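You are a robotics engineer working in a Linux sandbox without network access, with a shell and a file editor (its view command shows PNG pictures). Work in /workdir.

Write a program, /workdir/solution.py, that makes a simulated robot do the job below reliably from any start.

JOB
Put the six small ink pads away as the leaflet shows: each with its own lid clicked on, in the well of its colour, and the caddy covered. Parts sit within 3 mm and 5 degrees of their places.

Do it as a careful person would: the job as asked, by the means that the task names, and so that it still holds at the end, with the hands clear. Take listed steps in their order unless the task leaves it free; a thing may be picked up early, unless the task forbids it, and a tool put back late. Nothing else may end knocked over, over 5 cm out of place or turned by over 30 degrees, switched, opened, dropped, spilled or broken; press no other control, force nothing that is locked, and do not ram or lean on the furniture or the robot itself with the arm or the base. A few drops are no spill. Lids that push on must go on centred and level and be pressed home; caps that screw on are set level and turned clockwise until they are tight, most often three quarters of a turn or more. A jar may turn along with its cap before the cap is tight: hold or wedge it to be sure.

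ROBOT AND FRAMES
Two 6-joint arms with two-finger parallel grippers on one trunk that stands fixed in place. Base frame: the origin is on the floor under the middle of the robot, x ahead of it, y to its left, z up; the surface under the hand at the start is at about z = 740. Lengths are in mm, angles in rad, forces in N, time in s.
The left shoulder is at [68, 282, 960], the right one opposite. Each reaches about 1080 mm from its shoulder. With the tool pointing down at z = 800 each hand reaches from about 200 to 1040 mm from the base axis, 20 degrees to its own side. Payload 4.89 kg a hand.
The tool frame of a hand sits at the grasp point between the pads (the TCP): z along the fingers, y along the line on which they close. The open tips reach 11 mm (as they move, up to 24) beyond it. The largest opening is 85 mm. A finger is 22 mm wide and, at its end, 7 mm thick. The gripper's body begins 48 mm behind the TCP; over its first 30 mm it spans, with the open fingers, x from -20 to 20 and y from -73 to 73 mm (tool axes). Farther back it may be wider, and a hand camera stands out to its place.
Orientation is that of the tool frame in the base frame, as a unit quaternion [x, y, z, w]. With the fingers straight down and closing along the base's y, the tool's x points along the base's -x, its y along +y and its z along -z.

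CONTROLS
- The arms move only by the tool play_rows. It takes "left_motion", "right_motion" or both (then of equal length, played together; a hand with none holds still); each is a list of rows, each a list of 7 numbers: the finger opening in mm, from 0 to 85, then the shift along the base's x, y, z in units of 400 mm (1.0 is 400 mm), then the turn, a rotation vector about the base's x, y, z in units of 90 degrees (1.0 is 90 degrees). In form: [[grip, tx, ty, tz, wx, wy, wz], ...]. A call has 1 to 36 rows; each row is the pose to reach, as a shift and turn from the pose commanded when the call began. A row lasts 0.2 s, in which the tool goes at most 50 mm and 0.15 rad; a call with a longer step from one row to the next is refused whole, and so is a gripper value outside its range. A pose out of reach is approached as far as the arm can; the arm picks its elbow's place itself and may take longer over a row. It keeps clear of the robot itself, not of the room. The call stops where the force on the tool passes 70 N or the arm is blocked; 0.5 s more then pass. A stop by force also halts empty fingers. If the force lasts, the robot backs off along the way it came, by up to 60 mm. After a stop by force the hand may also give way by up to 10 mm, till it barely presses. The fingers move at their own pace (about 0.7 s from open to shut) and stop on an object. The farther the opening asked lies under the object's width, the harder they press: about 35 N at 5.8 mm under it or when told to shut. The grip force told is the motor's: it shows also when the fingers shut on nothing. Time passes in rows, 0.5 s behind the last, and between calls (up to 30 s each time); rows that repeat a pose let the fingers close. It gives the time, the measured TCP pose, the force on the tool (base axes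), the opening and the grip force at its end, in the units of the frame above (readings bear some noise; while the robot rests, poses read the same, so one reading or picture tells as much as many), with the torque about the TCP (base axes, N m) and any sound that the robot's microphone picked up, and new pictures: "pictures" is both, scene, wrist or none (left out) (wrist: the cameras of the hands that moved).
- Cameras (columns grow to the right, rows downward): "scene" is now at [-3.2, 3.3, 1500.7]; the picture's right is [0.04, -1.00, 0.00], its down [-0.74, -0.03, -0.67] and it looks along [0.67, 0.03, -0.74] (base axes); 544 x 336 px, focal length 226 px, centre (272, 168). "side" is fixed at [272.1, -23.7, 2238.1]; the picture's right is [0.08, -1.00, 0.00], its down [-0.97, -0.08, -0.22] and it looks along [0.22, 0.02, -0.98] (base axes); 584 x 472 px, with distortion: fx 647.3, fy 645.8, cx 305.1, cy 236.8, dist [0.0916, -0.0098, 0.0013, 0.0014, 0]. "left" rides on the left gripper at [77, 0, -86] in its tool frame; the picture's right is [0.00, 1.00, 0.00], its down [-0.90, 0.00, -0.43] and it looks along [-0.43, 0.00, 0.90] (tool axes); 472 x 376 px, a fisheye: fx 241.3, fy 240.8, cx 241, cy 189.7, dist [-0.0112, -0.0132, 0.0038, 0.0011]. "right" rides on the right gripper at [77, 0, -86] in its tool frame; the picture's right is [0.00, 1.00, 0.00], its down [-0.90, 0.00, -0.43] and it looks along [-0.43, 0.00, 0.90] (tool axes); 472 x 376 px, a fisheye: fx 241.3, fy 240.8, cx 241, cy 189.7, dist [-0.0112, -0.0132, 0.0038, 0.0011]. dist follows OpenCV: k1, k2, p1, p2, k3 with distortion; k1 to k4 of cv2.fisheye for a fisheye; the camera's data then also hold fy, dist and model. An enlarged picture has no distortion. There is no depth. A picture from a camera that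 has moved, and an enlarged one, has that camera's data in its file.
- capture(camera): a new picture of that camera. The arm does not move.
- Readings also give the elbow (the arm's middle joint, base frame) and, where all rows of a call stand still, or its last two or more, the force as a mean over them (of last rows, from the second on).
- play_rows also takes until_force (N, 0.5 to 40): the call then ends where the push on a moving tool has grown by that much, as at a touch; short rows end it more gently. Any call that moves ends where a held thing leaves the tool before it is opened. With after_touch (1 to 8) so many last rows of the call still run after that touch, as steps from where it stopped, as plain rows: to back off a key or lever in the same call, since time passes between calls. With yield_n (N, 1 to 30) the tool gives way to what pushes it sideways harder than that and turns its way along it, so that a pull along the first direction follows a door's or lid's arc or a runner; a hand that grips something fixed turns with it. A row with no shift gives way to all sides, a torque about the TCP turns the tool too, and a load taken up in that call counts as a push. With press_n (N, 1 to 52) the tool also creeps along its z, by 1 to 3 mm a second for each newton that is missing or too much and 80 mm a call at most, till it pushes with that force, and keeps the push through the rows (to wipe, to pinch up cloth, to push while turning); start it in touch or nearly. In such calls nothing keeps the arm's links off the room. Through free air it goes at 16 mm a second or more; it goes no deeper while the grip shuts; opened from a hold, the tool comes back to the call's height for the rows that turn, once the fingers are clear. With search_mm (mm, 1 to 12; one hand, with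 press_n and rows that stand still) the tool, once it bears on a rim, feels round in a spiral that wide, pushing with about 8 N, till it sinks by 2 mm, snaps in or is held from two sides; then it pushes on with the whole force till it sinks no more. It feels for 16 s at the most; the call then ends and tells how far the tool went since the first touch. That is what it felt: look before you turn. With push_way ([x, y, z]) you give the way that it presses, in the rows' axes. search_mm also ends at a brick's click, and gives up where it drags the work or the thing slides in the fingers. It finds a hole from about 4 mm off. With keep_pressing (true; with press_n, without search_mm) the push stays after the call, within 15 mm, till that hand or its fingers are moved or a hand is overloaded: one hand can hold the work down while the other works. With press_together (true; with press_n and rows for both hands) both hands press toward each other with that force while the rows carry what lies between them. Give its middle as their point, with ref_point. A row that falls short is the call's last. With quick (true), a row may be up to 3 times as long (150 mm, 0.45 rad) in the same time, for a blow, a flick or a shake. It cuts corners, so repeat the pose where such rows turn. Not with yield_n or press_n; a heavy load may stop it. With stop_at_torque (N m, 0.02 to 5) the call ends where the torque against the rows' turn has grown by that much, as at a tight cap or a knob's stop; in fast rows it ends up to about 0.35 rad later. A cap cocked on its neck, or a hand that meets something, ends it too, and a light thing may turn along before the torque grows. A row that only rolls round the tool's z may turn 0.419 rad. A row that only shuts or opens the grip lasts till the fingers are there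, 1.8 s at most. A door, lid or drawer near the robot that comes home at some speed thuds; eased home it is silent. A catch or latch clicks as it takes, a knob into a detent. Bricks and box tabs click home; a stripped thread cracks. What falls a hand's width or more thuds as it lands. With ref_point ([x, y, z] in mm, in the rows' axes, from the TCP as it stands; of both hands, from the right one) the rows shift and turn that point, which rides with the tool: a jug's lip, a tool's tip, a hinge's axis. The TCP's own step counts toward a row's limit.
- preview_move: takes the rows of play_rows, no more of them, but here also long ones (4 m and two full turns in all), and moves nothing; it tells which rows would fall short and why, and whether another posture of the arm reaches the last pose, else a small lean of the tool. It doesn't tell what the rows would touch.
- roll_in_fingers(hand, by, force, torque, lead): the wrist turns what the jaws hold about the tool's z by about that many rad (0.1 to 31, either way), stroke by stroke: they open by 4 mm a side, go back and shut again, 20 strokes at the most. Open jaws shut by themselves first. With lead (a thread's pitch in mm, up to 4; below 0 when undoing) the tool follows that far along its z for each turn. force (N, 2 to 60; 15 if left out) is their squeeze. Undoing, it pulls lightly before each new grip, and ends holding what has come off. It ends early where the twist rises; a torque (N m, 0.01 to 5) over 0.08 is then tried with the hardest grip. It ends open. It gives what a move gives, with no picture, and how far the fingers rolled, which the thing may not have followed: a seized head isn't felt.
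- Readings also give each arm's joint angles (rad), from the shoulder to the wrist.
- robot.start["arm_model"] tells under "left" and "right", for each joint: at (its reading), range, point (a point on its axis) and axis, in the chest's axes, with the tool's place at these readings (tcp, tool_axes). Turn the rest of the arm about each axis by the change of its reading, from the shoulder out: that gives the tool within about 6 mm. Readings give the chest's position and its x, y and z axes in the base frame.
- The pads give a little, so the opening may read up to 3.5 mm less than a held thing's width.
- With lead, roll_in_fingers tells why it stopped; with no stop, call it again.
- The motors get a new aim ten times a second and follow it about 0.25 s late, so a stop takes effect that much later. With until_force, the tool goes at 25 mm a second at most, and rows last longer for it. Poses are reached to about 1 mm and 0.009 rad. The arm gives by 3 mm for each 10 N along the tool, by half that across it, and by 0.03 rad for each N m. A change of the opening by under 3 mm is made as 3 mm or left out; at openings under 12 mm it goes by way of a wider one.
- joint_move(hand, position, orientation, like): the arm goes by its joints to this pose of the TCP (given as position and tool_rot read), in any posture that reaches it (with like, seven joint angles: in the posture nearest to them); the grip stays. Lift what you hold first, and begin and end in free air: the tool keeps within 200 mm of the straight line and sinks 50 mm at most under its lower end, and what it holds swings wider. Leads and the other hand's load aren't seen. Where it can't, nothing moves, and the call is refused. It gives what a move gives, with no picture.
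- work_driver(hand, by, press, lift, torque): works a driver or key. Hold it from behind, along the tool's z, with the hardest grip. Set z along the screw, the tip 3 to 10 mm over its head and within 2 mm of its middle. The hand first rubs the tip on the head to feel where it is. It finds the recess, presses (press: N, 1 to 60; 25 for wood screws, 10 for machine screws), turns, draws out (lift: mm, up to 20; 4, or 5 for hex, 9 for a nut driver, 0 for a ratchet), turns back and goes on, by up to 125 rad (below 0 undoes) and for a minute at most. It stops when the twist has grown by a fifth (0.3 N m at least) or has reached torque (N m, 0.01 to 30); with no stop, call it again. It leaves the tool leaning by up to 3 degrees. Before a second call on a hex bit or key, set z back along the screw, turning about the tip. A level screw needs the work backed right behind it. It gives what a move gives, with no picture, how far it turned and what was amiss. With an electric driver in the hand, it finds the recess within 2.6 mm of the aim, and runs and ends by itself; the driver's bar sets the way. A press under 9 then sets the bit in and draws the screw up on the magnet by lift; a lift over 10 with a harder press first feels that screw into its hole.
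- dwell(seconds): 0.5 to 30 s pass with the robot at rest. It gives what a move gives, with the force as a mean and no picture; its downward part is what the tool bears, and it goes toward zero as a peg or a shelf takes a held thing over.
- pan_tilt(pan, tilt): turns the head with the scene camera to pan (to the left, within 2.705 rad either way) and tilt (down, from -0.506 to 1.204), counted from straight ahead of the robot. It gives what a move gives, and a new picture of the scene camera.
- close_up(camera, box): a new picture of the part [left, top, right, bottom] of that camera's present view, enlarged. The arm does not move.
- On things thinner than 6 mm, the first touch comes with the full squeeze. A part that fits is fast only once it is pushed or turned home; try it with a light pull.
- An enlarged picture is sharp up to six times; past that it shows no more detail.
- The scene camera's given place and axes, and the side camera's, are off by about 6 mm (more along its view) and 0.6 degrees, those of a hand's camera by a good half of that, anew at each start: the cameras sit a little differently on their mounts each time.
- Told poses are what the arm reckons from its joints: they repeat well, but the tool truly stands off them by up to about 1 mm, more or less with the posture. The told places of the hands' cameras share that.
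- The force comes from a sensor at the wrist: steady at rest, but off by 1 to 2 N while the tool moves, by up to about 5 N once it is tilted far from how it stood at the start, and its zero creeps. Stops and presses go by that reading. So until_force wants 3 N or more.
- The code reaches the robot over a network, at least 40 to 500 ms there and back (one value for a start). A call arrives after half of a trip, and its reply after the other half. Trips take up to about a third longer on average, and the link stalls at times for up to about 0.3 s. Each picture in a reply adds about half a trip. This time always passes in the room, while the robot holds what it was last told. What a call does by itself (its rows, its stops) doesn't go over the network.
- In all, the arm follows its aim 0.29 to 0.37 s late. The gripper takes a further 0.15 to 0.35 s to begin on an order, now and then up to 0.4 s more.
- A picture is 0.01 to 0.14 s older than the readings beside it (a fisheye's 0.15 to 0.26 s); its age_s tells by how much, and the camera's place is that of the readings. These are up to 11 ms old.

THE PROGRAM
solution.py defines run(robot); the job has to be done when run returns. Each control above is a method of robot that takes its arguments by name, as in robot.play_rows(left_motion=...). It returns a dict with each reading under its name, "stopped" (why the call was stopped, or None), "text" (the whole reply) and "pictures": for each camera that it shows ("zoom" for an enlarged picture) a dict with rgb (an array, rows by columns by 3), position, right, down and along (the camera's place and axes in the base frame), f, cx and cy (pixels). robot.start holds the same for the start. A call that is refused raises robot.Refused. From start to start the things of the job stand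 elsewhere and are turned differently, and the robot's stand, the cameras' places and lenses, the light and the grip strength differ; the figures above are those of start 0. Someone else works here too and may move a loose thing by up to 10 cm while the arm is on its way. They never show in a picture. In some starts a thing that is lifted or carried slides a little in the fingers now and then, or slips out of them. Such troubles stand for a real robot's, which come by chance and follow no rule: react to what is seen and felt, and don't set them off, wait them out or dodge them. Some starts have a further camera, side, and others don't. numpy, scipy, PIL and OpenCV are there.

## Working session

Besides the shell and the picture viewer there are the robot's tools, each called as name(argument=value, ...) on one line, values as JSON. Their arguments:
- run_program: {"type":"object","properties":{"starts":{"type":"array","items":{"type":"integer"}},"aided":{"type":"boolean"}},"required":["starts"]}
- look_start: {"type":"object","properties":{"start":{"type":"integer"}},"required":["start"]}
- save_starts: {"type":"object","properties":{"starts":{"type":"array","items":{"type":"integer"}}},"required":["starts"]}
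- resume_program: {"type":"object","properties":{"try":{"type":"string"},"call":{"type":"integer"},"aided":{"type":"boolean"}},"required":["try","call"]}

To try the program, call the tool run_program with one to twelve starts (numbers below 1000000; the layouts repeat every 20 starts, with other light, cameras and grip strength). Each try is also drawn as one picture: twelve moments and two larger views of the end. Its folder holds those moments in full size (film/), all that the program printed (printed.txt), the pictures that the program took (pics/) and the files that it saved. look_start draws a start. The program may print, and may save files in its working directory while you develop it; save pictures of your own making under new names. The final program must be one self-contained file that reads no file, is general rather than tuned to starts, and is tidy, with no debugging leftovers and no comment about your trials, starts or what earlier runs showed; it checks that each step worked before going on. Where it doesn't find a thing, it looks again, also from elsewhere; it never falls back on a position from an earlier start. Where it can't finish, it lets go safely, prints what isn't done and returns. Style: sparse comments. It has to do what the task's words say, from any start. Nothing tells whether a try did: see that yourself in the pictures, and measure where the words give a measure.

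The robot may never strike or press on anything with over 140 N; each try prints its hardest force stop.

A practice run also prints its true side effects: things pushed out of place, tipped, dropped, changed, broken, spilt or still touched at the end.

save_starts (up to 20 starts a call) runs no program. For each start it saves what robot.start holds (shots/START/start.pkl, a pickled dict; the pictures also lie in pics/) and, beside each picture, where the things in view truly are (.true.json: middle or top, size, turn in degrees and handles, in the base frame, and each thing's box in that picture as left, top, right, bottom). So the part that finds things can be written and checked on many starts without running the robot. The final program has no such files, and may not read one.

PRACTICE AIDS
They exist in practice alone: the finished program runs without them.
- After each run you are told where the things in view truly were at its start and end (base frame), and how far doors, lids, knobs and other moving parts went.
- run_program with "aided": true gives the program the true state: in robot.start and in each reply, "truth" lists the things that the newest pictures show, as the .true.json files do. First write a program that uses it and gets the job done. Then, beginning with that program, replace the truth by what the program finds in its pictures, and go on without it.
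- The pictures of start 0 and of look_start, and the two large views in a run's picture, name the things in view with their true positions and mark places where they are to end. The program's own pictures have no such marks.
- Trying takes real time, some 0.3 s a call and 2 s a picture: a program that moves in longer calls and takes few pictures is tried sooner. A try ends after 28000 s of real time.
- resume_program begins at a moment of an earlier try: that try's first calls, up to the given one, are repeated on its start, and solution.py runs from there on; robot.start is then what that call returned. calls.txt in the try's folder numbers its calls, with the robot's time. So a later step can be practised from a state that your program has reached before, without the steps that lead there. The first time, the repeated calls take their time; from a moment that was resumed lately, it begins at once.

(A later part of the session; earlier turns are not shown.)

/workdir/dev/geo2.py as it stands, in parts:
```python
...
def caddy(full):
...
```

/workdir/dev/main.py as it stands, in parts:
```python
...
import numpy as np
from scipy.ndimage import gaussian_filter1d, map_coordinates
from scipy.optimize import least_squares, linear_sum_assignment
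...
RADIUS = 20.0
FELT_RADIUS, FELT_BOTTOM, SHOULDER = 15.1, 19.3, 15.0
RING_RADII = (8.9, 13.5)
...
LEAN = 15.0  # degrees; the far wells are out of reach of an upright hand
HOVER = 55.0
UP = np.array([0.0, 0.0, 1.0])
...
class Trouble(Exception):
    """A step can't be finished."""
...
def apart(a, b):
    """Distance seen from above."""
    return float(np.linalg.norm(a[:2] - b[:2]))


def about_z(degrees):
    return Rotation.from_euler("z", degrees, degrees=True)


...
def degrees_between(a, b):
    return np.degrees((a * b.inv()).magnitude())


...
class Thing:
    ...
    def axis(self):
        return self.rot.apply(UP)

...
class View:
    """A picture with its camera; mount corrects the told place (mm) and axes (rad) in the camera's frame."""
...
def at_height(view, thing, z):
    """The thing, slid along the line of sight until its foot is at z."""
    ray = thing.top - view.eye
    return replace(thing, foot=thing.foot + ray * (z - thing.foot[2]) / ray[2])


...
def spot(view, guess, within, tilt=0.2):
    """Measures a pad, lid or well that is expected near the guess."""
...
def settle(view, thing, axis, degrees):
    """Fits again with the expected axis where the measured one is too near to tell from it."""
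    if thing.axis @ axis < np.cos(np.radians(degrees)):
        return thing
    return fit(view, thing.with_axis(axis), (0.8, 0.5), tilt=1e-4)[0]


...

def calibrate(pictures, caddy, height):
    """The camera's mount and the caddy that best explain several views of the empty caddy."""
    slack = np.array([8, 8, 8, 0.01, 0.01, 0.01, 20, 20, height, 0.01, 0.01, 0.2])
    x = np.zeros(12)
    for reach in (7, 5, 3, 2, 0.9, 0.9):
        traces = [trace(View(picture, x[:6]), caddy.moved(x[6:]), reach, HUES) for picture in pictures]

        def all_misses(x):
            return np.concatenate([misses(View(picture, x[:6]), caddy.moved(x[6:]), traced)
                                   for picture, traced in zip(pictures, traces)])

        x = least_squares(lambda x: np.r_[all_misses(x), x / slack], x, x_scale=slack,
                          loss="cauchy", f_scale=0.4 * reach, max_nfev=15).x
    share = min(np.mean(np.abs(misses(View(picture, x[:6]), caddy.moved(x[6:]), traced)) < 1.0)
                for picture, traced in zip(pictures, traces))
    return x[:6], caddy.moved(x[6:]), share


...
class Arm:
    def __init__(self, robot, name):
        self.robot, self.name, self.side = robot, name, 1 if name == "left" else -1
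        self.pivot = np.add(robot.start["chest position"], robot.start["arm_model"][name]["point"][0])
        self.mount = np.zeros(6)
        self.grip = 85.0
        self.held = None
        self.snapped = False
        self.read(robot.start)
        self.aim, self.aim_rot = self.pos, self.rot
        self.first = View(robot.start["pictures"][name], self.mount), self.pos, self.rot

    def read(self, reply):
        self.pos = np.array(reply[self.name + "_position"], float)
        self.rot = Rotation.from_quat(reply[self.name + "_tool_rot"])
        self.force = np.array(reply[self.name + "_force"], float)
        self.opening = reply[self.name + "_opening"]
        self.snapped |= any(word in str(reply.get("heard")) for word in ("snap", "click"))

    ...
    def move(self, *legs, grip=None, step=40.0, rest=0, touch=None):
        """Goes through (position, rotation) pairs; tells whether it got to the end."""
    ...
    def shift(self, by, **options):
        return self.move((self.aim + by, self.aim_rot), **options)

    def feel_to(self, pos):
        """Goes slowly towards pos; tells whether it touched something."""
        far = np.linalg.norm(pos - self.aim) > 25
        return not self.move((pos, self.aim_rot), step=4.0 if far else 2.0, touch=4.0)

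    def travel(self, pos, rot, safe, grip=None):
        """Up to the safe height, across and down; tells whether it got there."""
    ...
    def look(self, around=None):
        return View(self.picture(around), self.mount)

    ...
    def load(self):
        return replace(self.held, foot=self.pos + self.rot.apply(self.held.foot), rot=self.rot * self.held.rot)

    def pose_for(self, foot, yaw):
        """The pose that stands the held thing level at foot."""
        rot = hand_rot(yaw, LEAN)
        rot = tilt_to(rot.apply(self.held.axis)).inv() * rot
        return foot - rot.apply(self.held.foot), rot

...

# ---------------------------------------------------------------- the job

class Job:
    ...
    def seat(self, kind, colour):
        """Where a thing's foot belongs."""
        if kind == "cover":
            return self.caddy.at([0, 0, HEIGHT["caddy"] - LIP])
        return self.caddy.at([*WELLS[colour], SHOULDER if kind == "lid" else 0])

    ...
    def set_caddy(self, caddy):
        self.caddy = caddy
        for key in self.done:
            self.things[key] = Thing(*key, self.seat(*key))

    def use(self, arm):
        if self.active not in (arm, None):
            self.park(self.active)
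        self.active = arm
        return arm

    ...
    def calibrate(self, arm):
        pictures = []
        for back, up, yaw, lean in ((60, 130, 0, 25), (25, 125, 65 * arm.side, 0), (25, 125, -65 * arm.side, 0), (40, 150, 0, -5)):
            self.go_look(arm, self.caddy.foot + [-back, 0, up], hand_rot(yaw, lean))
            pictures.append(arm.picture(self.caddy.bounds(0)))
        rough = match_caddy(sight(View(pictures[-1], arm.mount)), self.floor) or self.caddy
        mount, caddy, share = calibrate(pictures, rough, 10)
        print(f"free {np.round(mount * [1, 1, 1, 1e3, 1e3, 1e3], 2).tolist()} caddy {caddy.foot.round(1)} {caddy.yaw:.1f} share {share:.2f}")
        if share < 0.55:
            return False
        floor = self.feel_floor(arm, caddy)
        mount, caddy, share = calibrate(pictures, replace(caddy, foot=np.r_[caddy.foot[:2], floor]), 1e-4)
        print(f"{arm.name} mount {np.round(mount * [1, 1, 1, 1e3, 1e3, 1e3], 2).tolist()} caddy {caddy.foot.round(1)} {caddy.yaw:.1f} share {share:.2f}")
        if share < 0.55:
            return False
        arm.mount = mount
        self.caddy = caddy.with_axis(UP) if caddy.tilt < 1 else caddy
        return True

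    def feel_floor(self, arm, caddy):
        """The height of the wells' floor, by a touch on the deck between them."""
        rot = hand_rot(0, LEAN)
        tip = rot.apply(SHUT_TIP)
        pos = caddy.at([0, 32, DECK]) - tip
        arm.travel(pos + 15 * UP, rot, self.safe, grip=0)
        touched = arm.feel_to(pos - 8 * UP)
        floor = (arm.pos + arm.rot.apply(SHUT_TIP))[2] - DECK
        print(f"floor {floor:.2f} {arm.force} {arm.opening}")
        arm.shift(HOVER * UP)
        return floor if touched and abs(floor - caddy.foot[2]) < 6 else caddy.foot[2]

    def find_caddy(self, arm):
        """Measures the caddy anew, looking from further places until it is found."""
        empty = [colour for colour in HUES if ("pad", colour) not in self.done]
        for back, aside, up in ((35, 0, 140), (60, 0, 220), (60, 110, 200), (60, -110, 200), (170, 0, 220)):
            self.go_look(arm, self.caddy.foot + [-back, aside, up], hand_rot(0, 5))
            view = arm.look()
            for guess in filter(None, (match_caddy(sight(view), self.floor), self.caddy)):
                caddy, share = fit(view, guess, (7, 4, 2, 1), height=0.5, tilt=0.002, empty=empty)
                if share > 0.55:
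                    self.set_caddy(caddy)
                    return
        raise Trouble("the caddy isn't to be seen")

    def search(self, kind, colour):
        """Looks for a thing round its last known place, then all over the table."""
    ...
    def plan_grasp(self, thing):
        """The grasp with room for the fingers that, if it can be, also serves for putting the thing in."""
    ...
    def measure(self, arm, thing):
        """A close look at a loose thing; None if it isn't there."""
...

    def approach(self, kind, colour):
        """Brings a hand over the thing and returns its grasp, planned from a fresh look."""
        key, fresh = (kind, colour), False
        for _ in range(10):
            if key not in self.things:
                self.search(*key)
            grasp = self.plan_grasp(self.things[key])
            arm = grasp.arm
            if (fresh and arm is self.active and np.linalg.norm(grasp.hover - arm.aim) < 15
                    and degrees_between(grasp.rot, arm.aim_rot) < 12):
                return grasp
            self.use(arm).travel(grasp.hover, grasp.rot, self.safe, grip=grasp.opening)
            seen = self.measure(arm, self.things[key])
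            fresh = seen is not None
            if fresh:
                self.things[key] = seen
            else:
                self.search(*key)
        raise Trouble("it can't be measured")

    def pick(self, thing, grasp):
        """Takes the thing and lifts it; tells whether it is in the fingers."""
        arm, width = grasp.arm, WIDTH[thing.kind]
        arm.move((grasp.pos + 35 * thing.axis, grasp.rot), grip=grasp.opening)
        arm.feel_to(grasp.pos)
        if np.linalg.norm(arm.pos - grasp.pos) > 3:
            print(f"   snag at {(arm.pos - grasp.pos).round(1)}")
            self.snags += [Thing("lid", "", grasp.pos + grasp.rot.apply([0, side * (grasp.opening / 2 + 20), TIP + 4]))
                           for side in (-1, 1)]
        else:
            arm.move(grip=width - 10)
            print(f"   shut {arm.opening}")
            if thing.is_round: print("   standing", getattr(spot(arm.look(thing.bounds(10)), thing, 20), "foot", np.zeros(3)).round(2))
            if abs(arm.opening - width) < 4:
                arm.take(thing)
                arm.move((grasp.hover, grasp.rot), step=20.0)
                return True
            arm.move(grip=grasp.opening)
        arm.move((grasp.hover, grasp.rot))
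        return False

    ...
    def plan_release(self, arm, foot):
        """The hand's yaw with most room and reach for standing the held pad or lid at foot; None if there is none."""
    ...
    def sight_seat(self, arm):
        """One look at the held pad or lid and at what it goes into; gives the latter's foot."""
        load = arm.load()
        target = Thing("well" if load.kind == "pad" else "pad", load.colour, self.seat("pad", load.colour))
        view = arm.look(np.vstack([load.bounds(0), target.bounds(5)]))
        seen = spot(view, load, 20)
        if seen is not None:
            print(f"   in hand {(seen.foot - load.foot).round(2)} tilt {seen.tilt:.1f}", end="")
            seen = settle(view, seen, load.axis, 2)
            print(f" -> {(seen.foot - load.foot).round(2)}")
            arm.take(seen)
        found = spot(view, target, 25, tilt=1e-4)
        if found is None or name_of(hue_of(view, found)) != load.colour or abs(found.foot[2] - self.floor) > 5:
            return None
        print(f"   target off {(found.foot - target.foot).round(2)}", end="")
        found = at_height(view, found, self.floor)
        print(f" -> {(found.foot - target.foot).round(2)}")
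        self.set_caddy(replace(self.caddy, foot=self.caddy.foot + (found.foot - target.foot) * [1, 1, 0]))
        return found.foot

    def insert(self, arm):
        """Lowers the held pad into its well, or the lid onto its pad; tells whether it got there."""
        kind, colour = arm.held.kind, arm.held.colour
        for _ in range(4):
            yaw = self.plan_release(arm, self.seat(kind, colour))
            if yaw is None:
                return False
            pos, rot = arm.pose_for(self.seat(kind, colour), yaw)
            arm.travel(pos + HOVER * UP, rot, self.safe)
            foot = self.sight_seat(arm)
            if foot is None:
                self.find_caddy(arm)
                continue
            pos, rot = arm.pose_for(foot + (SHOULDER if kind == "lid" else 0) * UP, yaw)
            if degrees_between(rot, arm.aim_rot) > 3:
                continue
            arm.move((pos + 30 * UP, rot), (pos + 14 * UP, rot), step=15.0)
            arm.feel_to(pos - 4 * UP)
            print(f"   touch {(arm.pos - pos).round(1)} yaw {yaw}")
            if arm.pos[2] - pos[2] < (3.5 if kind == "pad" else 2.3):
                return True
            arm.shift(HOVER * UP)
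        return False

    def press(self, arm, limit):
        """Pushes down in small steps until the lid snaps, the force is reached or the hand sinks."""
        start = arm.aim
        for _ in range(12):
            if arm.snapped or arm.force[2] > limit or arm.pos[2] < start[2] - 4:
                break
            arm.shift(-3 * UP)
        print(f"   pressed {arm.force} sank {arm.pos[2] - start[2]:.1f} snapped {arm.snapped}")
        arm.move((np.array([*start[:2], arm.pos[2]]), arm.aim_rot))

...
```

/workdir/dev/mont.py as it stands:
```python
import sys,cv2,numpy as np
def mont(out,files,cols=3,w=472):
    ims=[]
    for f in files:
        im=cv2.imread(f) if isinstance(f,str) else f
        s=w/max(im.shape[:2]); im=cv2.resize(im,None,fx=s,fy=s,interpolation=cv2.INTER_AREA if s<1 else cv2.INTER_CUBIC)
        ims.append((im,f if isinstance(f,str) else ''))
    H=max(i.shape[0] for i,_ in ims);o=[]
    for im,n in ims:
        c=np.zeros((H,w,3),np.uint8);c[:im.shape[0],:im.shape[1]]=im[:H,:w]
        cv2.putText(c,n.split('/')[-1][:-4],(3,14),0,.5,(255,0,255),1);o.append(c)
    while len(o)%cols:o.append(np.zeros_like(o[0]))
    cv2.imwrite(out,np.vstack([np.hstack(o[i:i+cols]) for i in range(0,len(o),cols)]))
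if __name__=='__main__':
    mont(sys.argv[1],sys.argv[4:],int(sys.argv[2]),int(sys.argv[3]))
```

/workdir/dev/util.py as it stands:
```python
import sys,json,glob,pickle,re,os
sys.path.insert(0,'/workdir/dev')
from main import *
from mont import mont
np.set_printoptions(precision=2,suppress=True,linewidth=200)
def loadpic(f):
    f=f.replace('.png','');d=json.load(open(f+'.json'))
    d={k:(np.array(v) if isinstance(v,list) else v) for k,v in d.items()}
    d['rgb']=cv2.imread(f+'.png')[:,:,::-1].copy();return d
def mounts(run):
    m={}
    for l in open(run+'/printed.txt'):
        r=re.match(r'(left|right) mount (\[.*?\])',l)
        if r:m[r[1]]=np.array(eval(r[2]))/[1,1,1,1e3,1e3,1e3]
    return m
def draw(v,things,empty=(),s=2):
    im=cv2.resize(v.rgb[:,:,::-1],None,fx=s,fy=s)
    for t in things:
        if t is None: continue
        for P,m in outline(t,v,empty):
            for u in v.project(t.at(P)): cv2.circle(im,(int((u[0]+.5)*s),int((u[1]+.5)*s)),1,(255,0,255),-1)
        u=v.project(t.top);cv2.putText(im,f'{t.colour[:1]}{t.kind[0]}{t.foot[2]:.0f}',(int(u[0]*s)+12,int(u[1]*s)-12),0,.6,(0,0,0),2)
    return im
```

```bash
cd /workdir && cat runs/007_start0/printed.txt | cut -c1-200 | head -70; sed -n '/^def run/,$p' runs/007_start0/solution.py | head -80; head -12 runs/010_start0/printed.txt
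```

```text
shut t 9.6 p [795.2 121.3 780.9] err [0.11 0.24 0.18] rot [-3.  1.  4.] F [0.2 0.3 0.4] o 39.7 ff 27.9
(0, 0) [0.2 0.2 0.2] [0.  0.3 1.2] None
(0, 0.6) [0.4 0.6 0.1] [0.2 0.1 0.7] None
(0, 1.2) [-0.2  0.8  0.3] [0.7 0.  0.1] None
(0, 1.8) [-0.3  1.6  0. ] [ 0.7 -0.3  1.4] None
(0, 2.5) [0.1 2.8 5.3] [ 0.  -0.6 -0.3] None
(0, -0.6) [0.3 0.4 5.5] [0.2 0.5 0.8] None
(0, -1.2) [ 0.4 -0.1  5.8] [-0.3  1.6  0.8] None
(0, -1.8) [ 0.3 -2.3  6.9] [0.1 0.2 1. ] None
(1.2, 0) [0.9 0.2 6.1] [ 0.   0.8 -0.4] None
(1.8, 0) [1.5 0.  6.7] [-0.3  0.7  0.5] None
(-1.2, 0) [-0.5  0.2  5.1] [ 0.8  0.5 -0.2] None
(-1.8, 0) [-1.6 -0.4  7.2] [0.2 0.7 0.8] None
touch t 67.5 p [851.2 -47.7 786.6] err [ 0.13 -0.2   4.93] rot [ 1. -3. -4.] F [0.1 0.2 1. ] o 39.7 ff 28.1
      ['stopped in row 9 (left hand): F'] None
search t 84.9 p [850.1 -46.6 786.2] err [-0.99  0.94 -0.4 ] rot [ 1. -3. 10.] F [-6.6 -0.5  7.1] o 39.7 ff 28.4
      ['the left tool went since the first touch: [-1.0, 1.2, -0.6]'] None
open t 86.7 p [850.  -46.6 786.1] err [-0.89  0.75  3.84] rot [ 1. -5.  8.] F [ 0.   0.3 -0.2] o 47.6 ff 0.1
up t 88.2 p [851.6 -45.3 836.9] err [ 0.88  1.9  -4.2 ] rot [ 1. -3.  8.] F [ 0.3  0.4 -0.8] o 47.6 ff 0.1
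shut t 95.6 p [464.9 142.  765.7] err [ 1.01  0.06 -0.4 ] rot [ 2.  5. -2.] F [-0.3  0.7 -0.2] o 40.0 ff 29.5
(0, 3.5) [0.  3.1 1. ] [-0.3  0.5  1.3] None
(0, 2.5) [0.3 2.4 0.9] [-0.5  0.2  0.9] None
(0, 1.8) [-0.3  1.7  0.9] [0.3 0.4 0.8] None
(0, 1.2) [-0.2  1.4  2.7] [0.  0.5 0. ] None
(0, 0) [-0.1  0.8  3.5] [-0.2  0.7  0.5] None
(0, -1.2) [ 0.5 -1.5  7. ] [-0.3  0.4  1.3] None
(0, -1.8) [ 0.6 -2.4  7.1] [-0.2  0.   0.7] None
(1.8, 0) [0.9 0.  5.1] [ 0.2  0.3 -0.1] None
(-1.8, 0) [-0.9  0.9  3.5] [0.3 0.6 0.3] None
touch t 142.6 p [851.2 -48.4 796.5] err [0.13 0.1  6.33] rot [ 4. -3. -1.] F [-0.2  0.1  1.5] o 40.0 ff 29.8
      ['stopped in row 9 (left hand): F'] None
push t 143.6 p [851.3 -48.4 796.3] err [0.21 0.08 1.8 ] rot [ 4. -5. -1.] F [-0.7  0.4  3.2] o 40.0 ff 29.0
push t 144.6 p [851.3 -48.4 796. ] err [0.17 0.06 1.7 ] rot [ 4. -7. -1.] F [-1.5  1.1  6.4] o 40.0 ff 29.6
push t 145.6 p [851.1 -48.5 795.7] err [-0.07 -0.05  5.26] rot [ 4. -7. -1.] F [-2.5  1.7  9.7] o 40.0 ff 29.3
push t 146.6 p [851.1 -48.6 795.5] err [-0.05 -0.14  7.19] rot [ 4. -7. -1.] F [-3.1  1.7 11.4] o 40.0 ff 29.4
push t 147.7 p [851.1 -48.2 794.6] err [-0.04  0.29  7.43] rot [ 4. -7. -1.] F [-4.5  3.4 13.5] o 40.0 ff 30.0
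      ['heard: snap'] snap
push t 148.7 p [851.1 -48.3 794.6] err [-0.03  0.13  9.5 ] rot [ 6. -9.  1.] F [-5.1  4.9 16.6] o 40.0 ff 29.4
relax t 149.7 p [851.2 -48.6 795. ] err [ 0.13  1.4  -0.17] rot [ 8. -3.  3.] F [-1.4  4.7  3.8] o 40.0 ff 29.3
open t 151.6 p [850.9 -48.6 795.1] err [-0.19  1.12 -0.04] rot [ 8. -3.  3.] F [ 0.   0.3 -0.1] o 46.7 ff 0.1
up t 153.0 p [850.8 -50.1 848.9] err [-0.25 -0.6  -1.23] rot [-0. -3.  2.] F [ 0.4  0.2 -0.4] o 46.7 ff 0.1
def run(robot):
    L=A(robot,'left');R=A(robot,'right')
    R.go([450,-520,1020])
    O=ori(0,15)
    def tcp(base,h): return np.add(base,[0,0,h])-O.apply([4,0,22.4])
    def get(src,h,dst):
        g=tcp(src,h)
        L.go(g+[0,0,70],O,g=56);L.go(g+[0,0,10]);L.go(g,step=5,until_force=4);L.go(g=30,tag='shut');L.go(rel=[0,0,65])
        t=tcp(dst,h);L.go(t+[0,0,50],O);L.go(t+[0,0,12]);return t
    def probe(t,offs):
        for o in offs:
            L.go(t+[*o,12]);L.go(t+[*o,-5],step=2,until_force=4);print(o,(L.p-t).round(1),L.F,L.last.get('heard'));L.go(rel=[0,0,8])
    t=get([797,121,748],10,[853,-50,754])
    probe(t,[(0,0),(0,.6),(0,1.2),(0,1.8),(0,2.5),(0,-.6),(0,-1.2),(0,-1.8),(1.2,0),(1.8,0),(-1.2,0),(-1.8,0)])
    L.go(t+[0,2.5,12]);L.go(t+[0,2.5,-5],step=2,until_force=4,tag='touch')
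    L.go(hold=3,press_n=8,search_mm=4,push_way=[0,0,-1],tag='search')
    L.go(g=47,tag='open');L.go(rel=[0,0,55],hold=1,tag='up')
    t=get([465.6,141.9,740],3.5,[853,-50,769])
    probe(t,[(0,3.5),(0,2.5),(0,1.8),(0,1.2),(0,0),(0,-1.2),(0,-1.8),(1.8,0),(-1.8,0)])
    L.go(t+[0,1.5,12]);L.go(t+[0,1.5,-5],step=2,until_force=4,tag='touch')
    for k in range(6): L.go(rel=[0,0,-2],tag='push')
    L.go(t,tag='relax');L.go(g=47,tag='open');L.go(rel=[0,0,55],hold=1,tag='up');L.zoom('lid',[853,-50,775],45)
   [0]   [1]   [2]   [3]   [4]   [5]   [6]   [7]free [0.27, -0.73, -7.91, 2.59, -3.1, -2.2] caddy [819.9 -50.2 754. ] -0.0 share 0.93
floor 754.48 [-0.1  0.7  0.7] 0.0
left mount [0.27, -0.38, -8.31, 3.12, -3.02, -2.27] caddy [819.9 -50.2 754.5] -0.0 share 0.93
   [8]   [9]   [10]   [11]   [12]   [13]   [14]   [15]free [4.74, 0.37, 3.58, 0.51, 5.12, -3.16] caddy [819.7 -49.7 754.3] 0.2 share 0.93
floor 754.38 [0.8 0.2 1.4] 0.0
right mount [4.76, 0.45, 3.49, 0.58, 5.05, -3.26] caddy [819.7 -49.7 754.4] 0.2 share 0.93
map cover [ 817. -315.  749.] 0
map blue lid [ 701. -228.  746.] 6
map green lid [ 646. -345.  750.] 5
map orange lid [466. 143. 740.] 11
map purple lid [ 582. -155.  746.] 14
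map red lid [650.  14. 750.] 2
```

```bash
cd /workdir
python - <<'E'
s=open('dev/main.py').read()
def rep(a,b,c=1):
    global s
    assert s.count(a)>=1,a
    s=s.replace(a,b)
def between(a,b,new):
    global s
    i=s.index(a);j=s.index(b,i);s=s[:i]+new+s[j:]
rep("def calibrate(pictures, caddy, height):","def calibrate(pictures, caddy):")
rep("20, 20, height, 0.01, 0.01, 0.2])","20, 20, 10, 0.01, 0.01, 0.2])")
between("        mount, caddy, share = calibrate(pictures, rough, 10)",'        print(f"{arm.name} mount',"        mount, caddy, share = calibrate(pictures, rough)\n")
between("    def feel_floor(","    def find_caddy(","")
rep("for back, up, yaw, lean in ((60, 130, 0, 25), (25, 125, 65 * arm.side, 0), (25, 125, -65 * arm.side, 0), (40, 150, 0, -5)):",
    "for back, up, yaw, lean in ((60, 130, 0, 25), (0, 90, 0, LEAN), (25, 125, 65 * arm.side, 0),\n                                    (25, 125, -65 * arm.side, 0), (40, 150, 0, -5)):")
rep("FELT_RADIUS, FELT_BOTTOM, SHOULDER = 15.1, 19.3, 15.0","FELT_RADIUS, FELT_BOTTOM, SHOULDER = 15.1, 19.0, 15.0")
rep("from scipy.ndimage import gaussian_filter1d, map_coordinates","from scipy.ndimage import gaussian_filter, gaussian_filter1d, map_coordinates")
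rep("        self.snapped = False\n        self.read","        self.snapped = False\n        self.bias = {\"pad\": np.zeros(2), \"lid\": np.zeros(2)}\n        self.read")
rep('''# ---------------------------------------------------------------- the job
''','''def likeliest_offset(expected, missed):
    """Where to try next, ahead of and beside the place seen; depth makes the first less sure."""
    grid = np.stack(np.meshgrid(*[np.arange(-3.5, 3.6, 0.25)] * 2), -1)
    belief = (1 + ((grid / [1.6, 1.0]) ** 2).sum(-1)) ** -3
    for miss in missed:
        belief *= 1 - 0.85 * np.exp(-(np.linalg.norm(expected + grid - miss, axis=-1) / 0.8) ** 4)
    return expected + grid.reshape(-1, 2)[gaussian_filter(belief, 1.5).argmax()]


# ---------------------------------------------------------------- the job
''')
between('''        print(f"   target off {''','''    def press(self''','''        print(f"   target off {(found.foot - target.foot).round(2)}", end="")
        if load.kind == "lid":
            found = at_height(view, found, self.floor)
        print(f" -> {(found.foot - target.foot).round(2)}")
        self.set_caddy(replace(self.caddy, foot=self.caddy.foot + (found.foot - target.foot) * [1, 1, 0]))
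        return found.foot + (SHOULDER if load.kind == "lid" else 0) * UP

    def insert(self, arm):
        """Lowers the held pad into its well, or the lid onto its pad; tells whether it got there."""
        kind, colour, missed = arm.held.kind, arm.held.colour, []
        for _ in range(6):
            yaw = self.plan_release(arm, self.seat(kind, colour))
            if yaw is None:
                return False
            pos, rot = arm.pose_for(self.seat(kind, colour), yaw)
            arm.travel(pos + HOVER * UP, rot, self.safe)
            foot = self.sight_seat(arm)
            if foot is None:
                self.find_caddy(arm)
                continue
            pos, rot = arm.pose_for(foot, yaw)
            if degrees_between(rot, arm.aim_rot) > 3:
                continue
            arm.move((pos + 30 * UP, rot), (pos + 14 * UP, rot), step=15.0)
            for _ in range(3):
                goal = pos + about_z(yaw).apply([*likeliest_offset(arm.bias[kind], missed), 0])
                arm.move((goal + 11 * UP, rot))
                arm.feel_to(goal - 4 * UP)
                off = about_z(-yaw).apply(arm.load().foot - foot)
                print(f"   touch {off.round(2)} for {about_z(-yaw).apply(goal - pos)[:2].round(2)} yaw {yaw} {arm.name}")
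                if off[2] < (3.5 if kind == "pad" else 2.3):
                    arm.bias[kind] = (arm.bias[kind] + off[:2]) / 2 if missed else arm.bias[kind]
                    return True
                missed.append(off[:2])
            arm.shift(HOVER * UP)
        return False

''')
between('''    def approach(self, kind''','''    def pick(self''','''    def approach(self, kind, colour):
        """Brings a hand over the thing and returns its grasp, planned from a fresh look."""
        key, before = (kind, colour), None
        if key not in self.things:
            self.search(*key)
        grasp = self.plan_grasp(self.things[key])
        for _ in range(10):
            arm = self.use(grasp.arm)
            arm.travel(grasp.hover, grasp.rot, self.safe, grip=grasp.opening)
            seen = self.measure(arm, self.things[key])
            if seen:
                self.things[key] = seen
            else:
                self.search(*key)
            grasp = self.plan_grasp(self.things[key])
            if seen and grasp.arm is arm:
                if np.linalg.norm(grasp.hover - arm.aim) < 15 and degrees_between(grasp.rot, arm.aim_rot) < 12:
                    return grasp
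                if before and apart(before.foot, seen.foot) < 3:
                    arm.travel(grasp.hover, grasp.rot, self.safe, grip=grasp.opening)
                    return grasp
            before = seen
        raise Trouble("it can't be measured")

''')
open('dev/main.py','w').write(s)
E
cat > /tmp/t.py <<'E'
import sys; sys.path.insert(0,'dev')
from util import *
import main
missed=[]
for i in range(18):
    o=likeliest_offset(np.zeros(2),missed);missed.append(o)
print(np.array(missed).T)
R='runs/010_start0';m=mounts(R)
fs=sorted(glob.glob(R+'/pics/*.png'))[4:]
for fb in (19.3,19.0,18.7):
  for fr in (15.1,15.2):
    main.FELT_BOTTOM=fb;main.FELT_RADIUS=fr
    o=[]
    for n in (58,59,64,65,70,71):
        v=View(loadpic(fs[n]),m['right'])
        t=spot(v,Thing('pad','purple',np.array([672,-65,748.])),25);u=settle(v,t,UP,10)
        o.append([t.foot[2],t.axis[0]*57,u.foot[2]])
    print(fb,fr,np.mean(o[::2],0),np.mean(o[1::2],0))
E
python /tmp/t.py
```

```text
[[ 0.   -0.75  0.75  0.    0.   -1.5   1.5  -1.    1.    1.   -1.    2.25 -2.25  0.   -2.    2.   -0.25  0.25]
 [ 0.    0.    0.   -0.75  0.75  0.    0.   -0.75  0.75 -1.    1.   -0.25  0.25  0.   -1.    1.   -1.5   1.5 ]]
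19.3 15.1 [749.29  -0.14 749.38] [748.54  -0.3  748.72]
19.3 15.2 [748.42  -0.21 748.59] [748.08  -0.31 748.26]
19.0 15.1 [749.09   0.34 748.84] [748.42   0.19 748.33]
19.0 15.2 [748.22   0.21 748.04] [747.97   0.17 747.92]
18.7 15.1 [748.9    0.72 748.28] [748.36   0.69 747.99]
18.7 15.2 [748.11   0.72 747.52] [747.9    0.66 747.58]
```

```bash
cd /workdir && sed -i 's/FELT_RADIUS, FELT_BOTTOM, SHOULDER = 15.1, 19.0, 15.0/FELT_RADIUS, FELT_BOTTOM, SHOULDER = 15.2, 19.15, 15.0/' dev/main.py && cp dev/main.py solution.py
```

```text
(no output)
```

run_program(starts=[0], aided=true)

```text
start 0: the program ran to its end; ended at 817 s after 567 calls; force stops 0; side effects: none; picture: runs/011_start0/film.png
truly, at the start (base frame, mm): ink caddy middle [820.0, -50.0, 768.0], turned -90.0 degrees; small ink pad middle [805.0, 342.0, 759.0], turned -120.0 degrees; small ink pad middle [797.0, 121.0, 759.0], turned -155.0 degrees; small ink pad middle [874.0, 376.0, 759.0], turned 149.0 degrees; small ink pad middle [867.0, 103.0, 759.0], turned -71.0 degrees; small ink pad middle [778.0, 216.0, 759.0], turned 7.0 degrees; small ink pad middle [538.0, 56.0, 751.0], turned 30.0 degrees; caddy cover middle [818.0, -315.0, 764.0], turned 89.0 degrees; small ink lid middle [651.0, 15.0, 754.0], turned -43.0 degrees; small ink lid middle [466.0, 142.0, 746.0], turned -11.0 degrees; small ink lid middle [567.0, -232.0, 746.0], turned -39.0 degrees; small ink lid middle [646.0, -345.0, 754.0], turned 163.0 degrees; small ink lid middle [701.0, -229.0, 754.0], turned 1.0 degrees; small ink lid middle [581.0, -154.0, 752.0], turned -164.0 degrees; brown project board middle [760.0, -50.0, 744.0], turned -90.0 degrees
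truly, at the end (base frame, mm): ink caddy middle [820.0, -50.0, 768.0], turned -90.0 degrees; small ink pad middle [852.0, 14.0, 765.0], turned -120.0 degrees; small ink pad middle [852.0, -50.0, 765.0], turned -155.0 degrees; small ink pad middle [854.0, -114.0, 765.0], turned 109.0 degrees; small ink pad middle [787.0, 14.0, 765.0], turned -2.0 degrees; small ink pad middle [787.0, -50.0, 765.0], turned 7.0 degrees; small ink pad middle [788.0, -114.0, 765.0], turned 40.0 degrees; caddy cover middle [818.0, -315.0, 764.0], turned 89.0 degrees; small ink lid middle [651.0, 15.0, 754.0], turned -43.0 degrees; small ink lid middle [466.0, 142.0, 746.0], turned -11.0 degrees; small ink lid middle [567.0, -232.0, 746.0], turned -39.0 degrees; small ink lid middle [670.0, -156.0, 754.0], turned 161.0 degrees; small ink lid middle [787.0, -50.0, 775.0], turned 1.0 degrees; small ink lid middle [788.0, -114.0, 775.0], turned -165.0 degrees; folded teal t-shirt middle [695.0, -632.0, 771.0], turned -89.0 degrees; folded teal t-shirt middle [698.0, -628.0, 750.0], turned -91.0 degrees
.47  0.56 -0.19] tilt 0.3 -> [0.11 0.54 0.05]
   [148]   [149]   in hand [-0.11 -0.37  0.29] tilt 0.1 -> [-0.27 -0.36  0.39]
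   [150]   [151]   in hand [ 0.22  0.47 -0.11] tilt 0.3 -> [ 0.21  0.46 -0.09]
   [152]   [153]   in hand [ 0.03 -0.61 -0.26] tilt 0.2 -> [-0.08 -0.65 -0.18]
   [154]   [155]   in hand [ 0.07  0.06 -0.51] tilt 0.2 -> [ 0.    0.05 -0.47]
   [156]   [157]   in hand [0.05 0.32 0.23] tilt 0.3 -> [-0.14  0.33  0.35]
   [158]   set down green lid at [ 669.4 -155.2  748.9]
green lid
   [159]   saw green lid at [ 669.3 -155.1  749.3] tilt 0.2 hue 124
   shut 40.0
   [160]   standing [ 669.23 -155.81  749.15]
   [161]   in hand [ 0.16 -0.44 -0.29] tilt 0.3 -> [ 0.24 -0.41 -0.34]
   [162]   [163]   in hand [ 0.1  -0.2   0.14] tilt 0.3 -> [ 0.3  -0.19  0.02]
   [164]   [165]   in hand [-0.25  0.14  0.13] tilt 0.2 -> [-0.25  0.18  0.13]
   [166]   [167]   in hand [-0.12 -0.1   0.08] tilt 0.2 -> [ 0.11 -0.08 -0.08]
   [168]   [169]   in hand [-0.22 -0.5   0.33] tilt 0.1 -> [-0.04 -0.48  0.23]
   [170]   [171]   in hand [-0.24  0.68 -0.06] tilt 0.3 -> [-0.23  0.72 -0.07]
   [172]   set down green lid at [ 669.3 -155.3  749.1]
green lid
   [173]   saw green lid at [ 669.6 -155.6  748.6] tilt 0.1 hue 124
   shut 40.0
   [174]   standing [ 668.95 -155.57  749.27]
   [175]   in hand [-0.33 -0.28  0.3 ] tilt 0.2 -> [-0.61 -0.31  0.48]
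   [176]   [177]   in hand [ 0.45 -0.05  0.04] tilt 0.2 -> [ 0.03 -0.03  0.32]
   [178]   [179]   in hand [ 0.17 -0.23 -0.44] tilt 0.1 -> [ 0.08 -0.24 -0.39]
   [180]   [181]   in hand [ 0.04  0.46 -0.15] tilt 0.1 -> [-0.01  0.41 -0.11]
   [182]   [183]   in hand [ 0.25 -0.11  0.06] tilt 0.1 -> [ 0.07 -0.13  0.17]
   [184]   [185]   in hand [ 0.36 -0.26 -0.07] tilt 0.4 -> [ 0.1  -0.27  0.11]
   [186]   set down green lid at [ 669.3 -155.4  749.2]
green lid
   [187]   saw green lid at [ 669.2 -155.   748.8] tilt 0.0 hue 124
   shut 40.0
   [188]   standing [ 668.94 -155.22  749.06]
   [189]   in hand [ 0.27 -0.28 -0.04] tilt 0.3 -> [ 0.22 -0.29 -0.01]
   [190]   [191]   in hand [-0.22  0.33  0.32] tilt 0.3 -> [-0.43  0.27  0.46]
   [192]   [193]   in hand [ 0.28  0.06 -0.46] tilt 0.2 -> [ 0.25  0.01 -0.43]
   [194]   [195]   in hand [ 0.11  0.27 -0.17] tilt 0.2 -> [-0.1   0.21 -0.03]
   [196]   [197]   in hand [ 0.06 -0.06  0.41] tilt 0.3 -> [-0.01 -0.1   0.46]
   [198]   [199]   in hand [ 0.14  0.09 -0.01] tilt 0.3 -> [0.12 0.05 0.02]
   [200]   set down green lid at [ 669.9 -155.4  749.1]
Not finished: it wouldn't go in
```

```bash
cd /workdir && sed -n '1,2p;16,112p' runs/011_start0/printed.txt | cut -c1-170; cat runs/011_start0/pics/$(ls runs/011_start0/pics | grep zoom.json | head -1)
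```

```text
   [0]   [1]   [2]   [3]   [4]   [5]   [6]   [7]   [8]left mount [0.63, -1.2, -7.72, 1.69, -4.79, 2.32] caddy [819.8 -50.2 753.7] -0.3 share 0.93
   [9]   [10]   [11]   [12]   [13]   [14]   [15]   [16]   [17]right mount [4.62, 0.12, 3.49, -0.66, 5.0, -0.27] caddy [819.8 -49.9 754.3] 0.0 share 0.93
purple pad
   [18]   saw purple pad at [538.4  55.7 739.7] tilt 0.2 hue 269
   shut 40.0
   [19]   standing [538.84  55.64 740.13]
   set down purple pad at [ 670.4 -154.7  747.2]
purple pad
   [20]   saw purple pad at [ 669.4 -155.   748.1] tilt 0.4 hue 270
   shut 40.0
   [21]   standing [ 669.88 -154.82  747.99]
   [22]   in hand [-0.04  0.32  0.62] tilt 0.6 -> [-0.73  0.31  0.99]
   target off [-0.71  0.03  1.14] -> [-0.71  0.03  1.14]
   touch [ 0.46 -0.33 -0.58] for [0. 0.] yaw 0 right
   [23]   saw purple pad at [ 786.6 -113.9  753.9] tilt 5.7 hue 268
purple pad
   [24]   saw purple pad at [ 787.2 -114.3  753.2] tilt 1.5 hue 267
blue pad
   [25]   saw blue pad at [777.5 216.3 748.1] tilt 0.2 hue 221
   shut 39.7
   [26]   standing [778.42 216.16 747.34]
   [27]   in hand [ 0.67  0.05 -0.85] tilt 0.6 -> [-0.34  0.09 -0.27]
   target off [0.45 0.07 0.12] -> [0.45 0.07 0.12]
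   touch [ 0.22  0.14 -0.3 ] for [0. 0.] yaw 0 left
   [28]   saw blue pad at [787.6 -49.6 753.3] tilt 0.6 hue 222
green pad
   [29]   saw green pad at [866.7 103.  748.1] tilt 0.5 hue 126
   shut 40.0
   [30]   standing [867.57 101.77 746.98]
   [31]   in hand [-0.03  0.42 -0.44] tilt 0.4 -> [-0.72  0.4  -0.05]
   target off [-0.27 -0.09  0.38] -> [-0.27 -0.09  0.38]
   touch [ 0.21  0.02 -0.93] for [0. 0.] yaw 0 left
   [32]   saw green pad at [787.9  14.  751. ] tilt 4.2 hue 127
green pad
   [33]   saw green pad at [786.7  14.6 753. ] tilt 0.5 hue 125
yellow pad
   [34]   saw yellow pad at [872.9 376.1 748.5] tilt 0.5 hue 44
   shut 39.7
   [35]   standing [873.92 376.4  747.67]
   [36]   in hand [ 1.59 -0.3  -0.28] tilt 1.9 -> [0.08 0.49 0.56]
   target off [0.45 0.17 0.32] -> [0.45 0.17 0.32]
   touch [-0.23  0.54  6.  ] for [0. 0.] yaw -35 left
   touch [-0.18 -0.4   6.4 ] for [ 0.25 -0.25] yaw -35 left
   touch [1.28 0.02 7.6 ] for [ 0.75 -0.  ] yaw -35 left
   [37]   in hand [ 1.59 -1.15 -0.82] tilt 1.9 -> [-0.43  0.21  0.56]
   target off [ 0.08 -0.05  0.41] -> [ 0.08 -0.05  0.41]
   touch [-1.01  0.12  1.07] for [-1.  0.] yaw -40 left
   [38]   saw yellow pad at [ 853.5 -113.4  754.7] tilt 1.8 hue 47
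orange pad
   [39]   saw orange pad at [796.8 121.4 747.5] tilt 0.7 hue 21
   [40]   saw orange pad at [796.  121.2 748.1] tilt 0.9 hue 23
   shut 39.7
   [41]   standing [797.08 121.32 747.31]
   [42]   in hand [-0.07  0.72  0.12] tilt 0.6 -> [ 0.45  0.59 -0.19]
   target off [-0.41  0.07  0.61] -> [-0.41  0.07  0.61]
   touch [-0.17 -0.33 -1.41] for [-0.51  0.06] yaw 0 left
   [43]   saw orange pad at [852.  -50.4 753.9] tilt 1.0 hue 22
red pad
   [44]   saw red pad at [803.8 342.3 748.6] tilt 0.3 hue 357
   shut 39.7
   [45]   standing [804.61 342.9  747.94]
   [46]   in hand [ 0.99  0.73 -0.84] tilt 0.5 -> [ 0.45  0.67 -0.53]
   target off [-0.87  0.19  1.22] -> [-0.87  0.19  1.22]
   touch [-0.5   0.15 -1.22] for [-0.51  0.06] yaw 0 left
   [47]   saw red pad at [852.1  14.1 754.1] tilt 1.1 hue 357
purple lid
   [48]   saw purple lid at [ 582.7 -153.2  745.8] tilt 17.2 hue 266
   shut 40.0
   [49]   standing [ 582.21 -152.71  746.37]
   [50]   in hand [0.15 0.95 0.62] tilt 0.7 -> [-0.98  0.81  1.36]
   [51]   [52]   in hand [ 1.22 -0.21 -1.  ] tilt 1.0 -> [ 0.13 -0.38 -0.25]
   target off [ 2.36  0.46 -1.86] -> [ 0.99  0.46 -0.01]
   touch [-0.   -0.05  2.38] for [0. 0.] yaw 0 left
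   touch [ 0.2  -0.15  2.48] for [0.75 0.  ] yaw 0 left
   touch [-0.65 -0.35  2.38] for [-1.  0.] yaw 0 left
   [53]   in hand [ 1.05  0.35 -0.41] tilt 0.6 -> [ 0.85  0.18 -0.24]
   target off [ 1.53  0.06 -1.88] -> [ 0.15  0.07 -0.01]
   touch [0.6  0.36 2.23] for [1.   0.25] yaw 0 left
   pressed [-4.4  1.9 18.8] sank -2.3 snapped True
   [54]   saw purple lid at [ 787.8 -113.8  769.5] tilt 0.1 hue 265
blue lid
   [55]   saw blue lid at [ 700.7 -229.1  748.8] tilt 0.1 hue 220
   [56]   saw blue lid at [ 700.4 -228.7  748.9] tilt 0.1 hue 221
   shut 40.0
   [57]   standing [ 700.44 -227.93  749.09]
   [58]   in hand [ 0.68  0.03 -0.17] tilt 0.1 -> [ 0.41 -0.04  0.03]
   target off [ 0.73 -0.16 -1.06] -> [-0.05 -0.12  0.  ]
   touch [0.35 0.23 2.16] for [0. 0.] yaw 0 right
   pressed [-0.6  0.  17.8] sank -2.0 snapped True
   [59]   saw blue lid at [787.3 -49.6 769.5] tilt 0.0 hue 221
green lid
   [60]   saw green lid at [ 645.7 -344.5  749.1] tilt 0.1 hue 125
   [61]   saw green lid at [ 645.8 -345.   749. ] tilt 0.0 hue 124
   shut 40.0
   [62]   standing [ 645.59 -344.97  748.93]
   [63]   in hand [-0.1  -0.29 -0.41] tilt 0.1 -> [-0.2  -0.33 -0.33]
   [64]   [65]   in hand [0.3  0.01 0.06] tilt 0.1 -> [ 0.2  -0.    0.13]
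   [66]   [67]   in hand [-0.27  0.28  0.25] tilt 0.3 -> [-0.19  0.27  0.2 ]
   [68]   [69]   in hand [ 0.04 -0.28 -0.45] tilt 0.1 -> [ 0.06 -0.29 -0.47]
{"position": [649.2, -43.7, 929.2], "right": [0.0013, 1.0, 0.0017], "down": [0.6345, -0.0021, 0.773], "along": [0.773, 0.0001, -0.6345], "f": 325.6, "cx": 238.0, "cy": 283.4, "age_s": 0.218}
```

```bash
cd /workdir && cat >> dev/util.py <<'E'
def pics(run): return [f for f in sorted(glob.glob(run+'/pics/*.png')) if not f.split('/')[-1].startswith('000_')]
E
cat > /tmp/t.py <<'E'
import sys; sys.path.insert(0,'dev')
from util import *
fs=pics('runs/011_start0')
mont('/tmp/m.png',[fs[n] for n in (23,32,38,43,47,29,34,39,31,36,42,46,50,58,63,65)],4,472)
E
python /tmp/t.py
```

```text
(no output)
```

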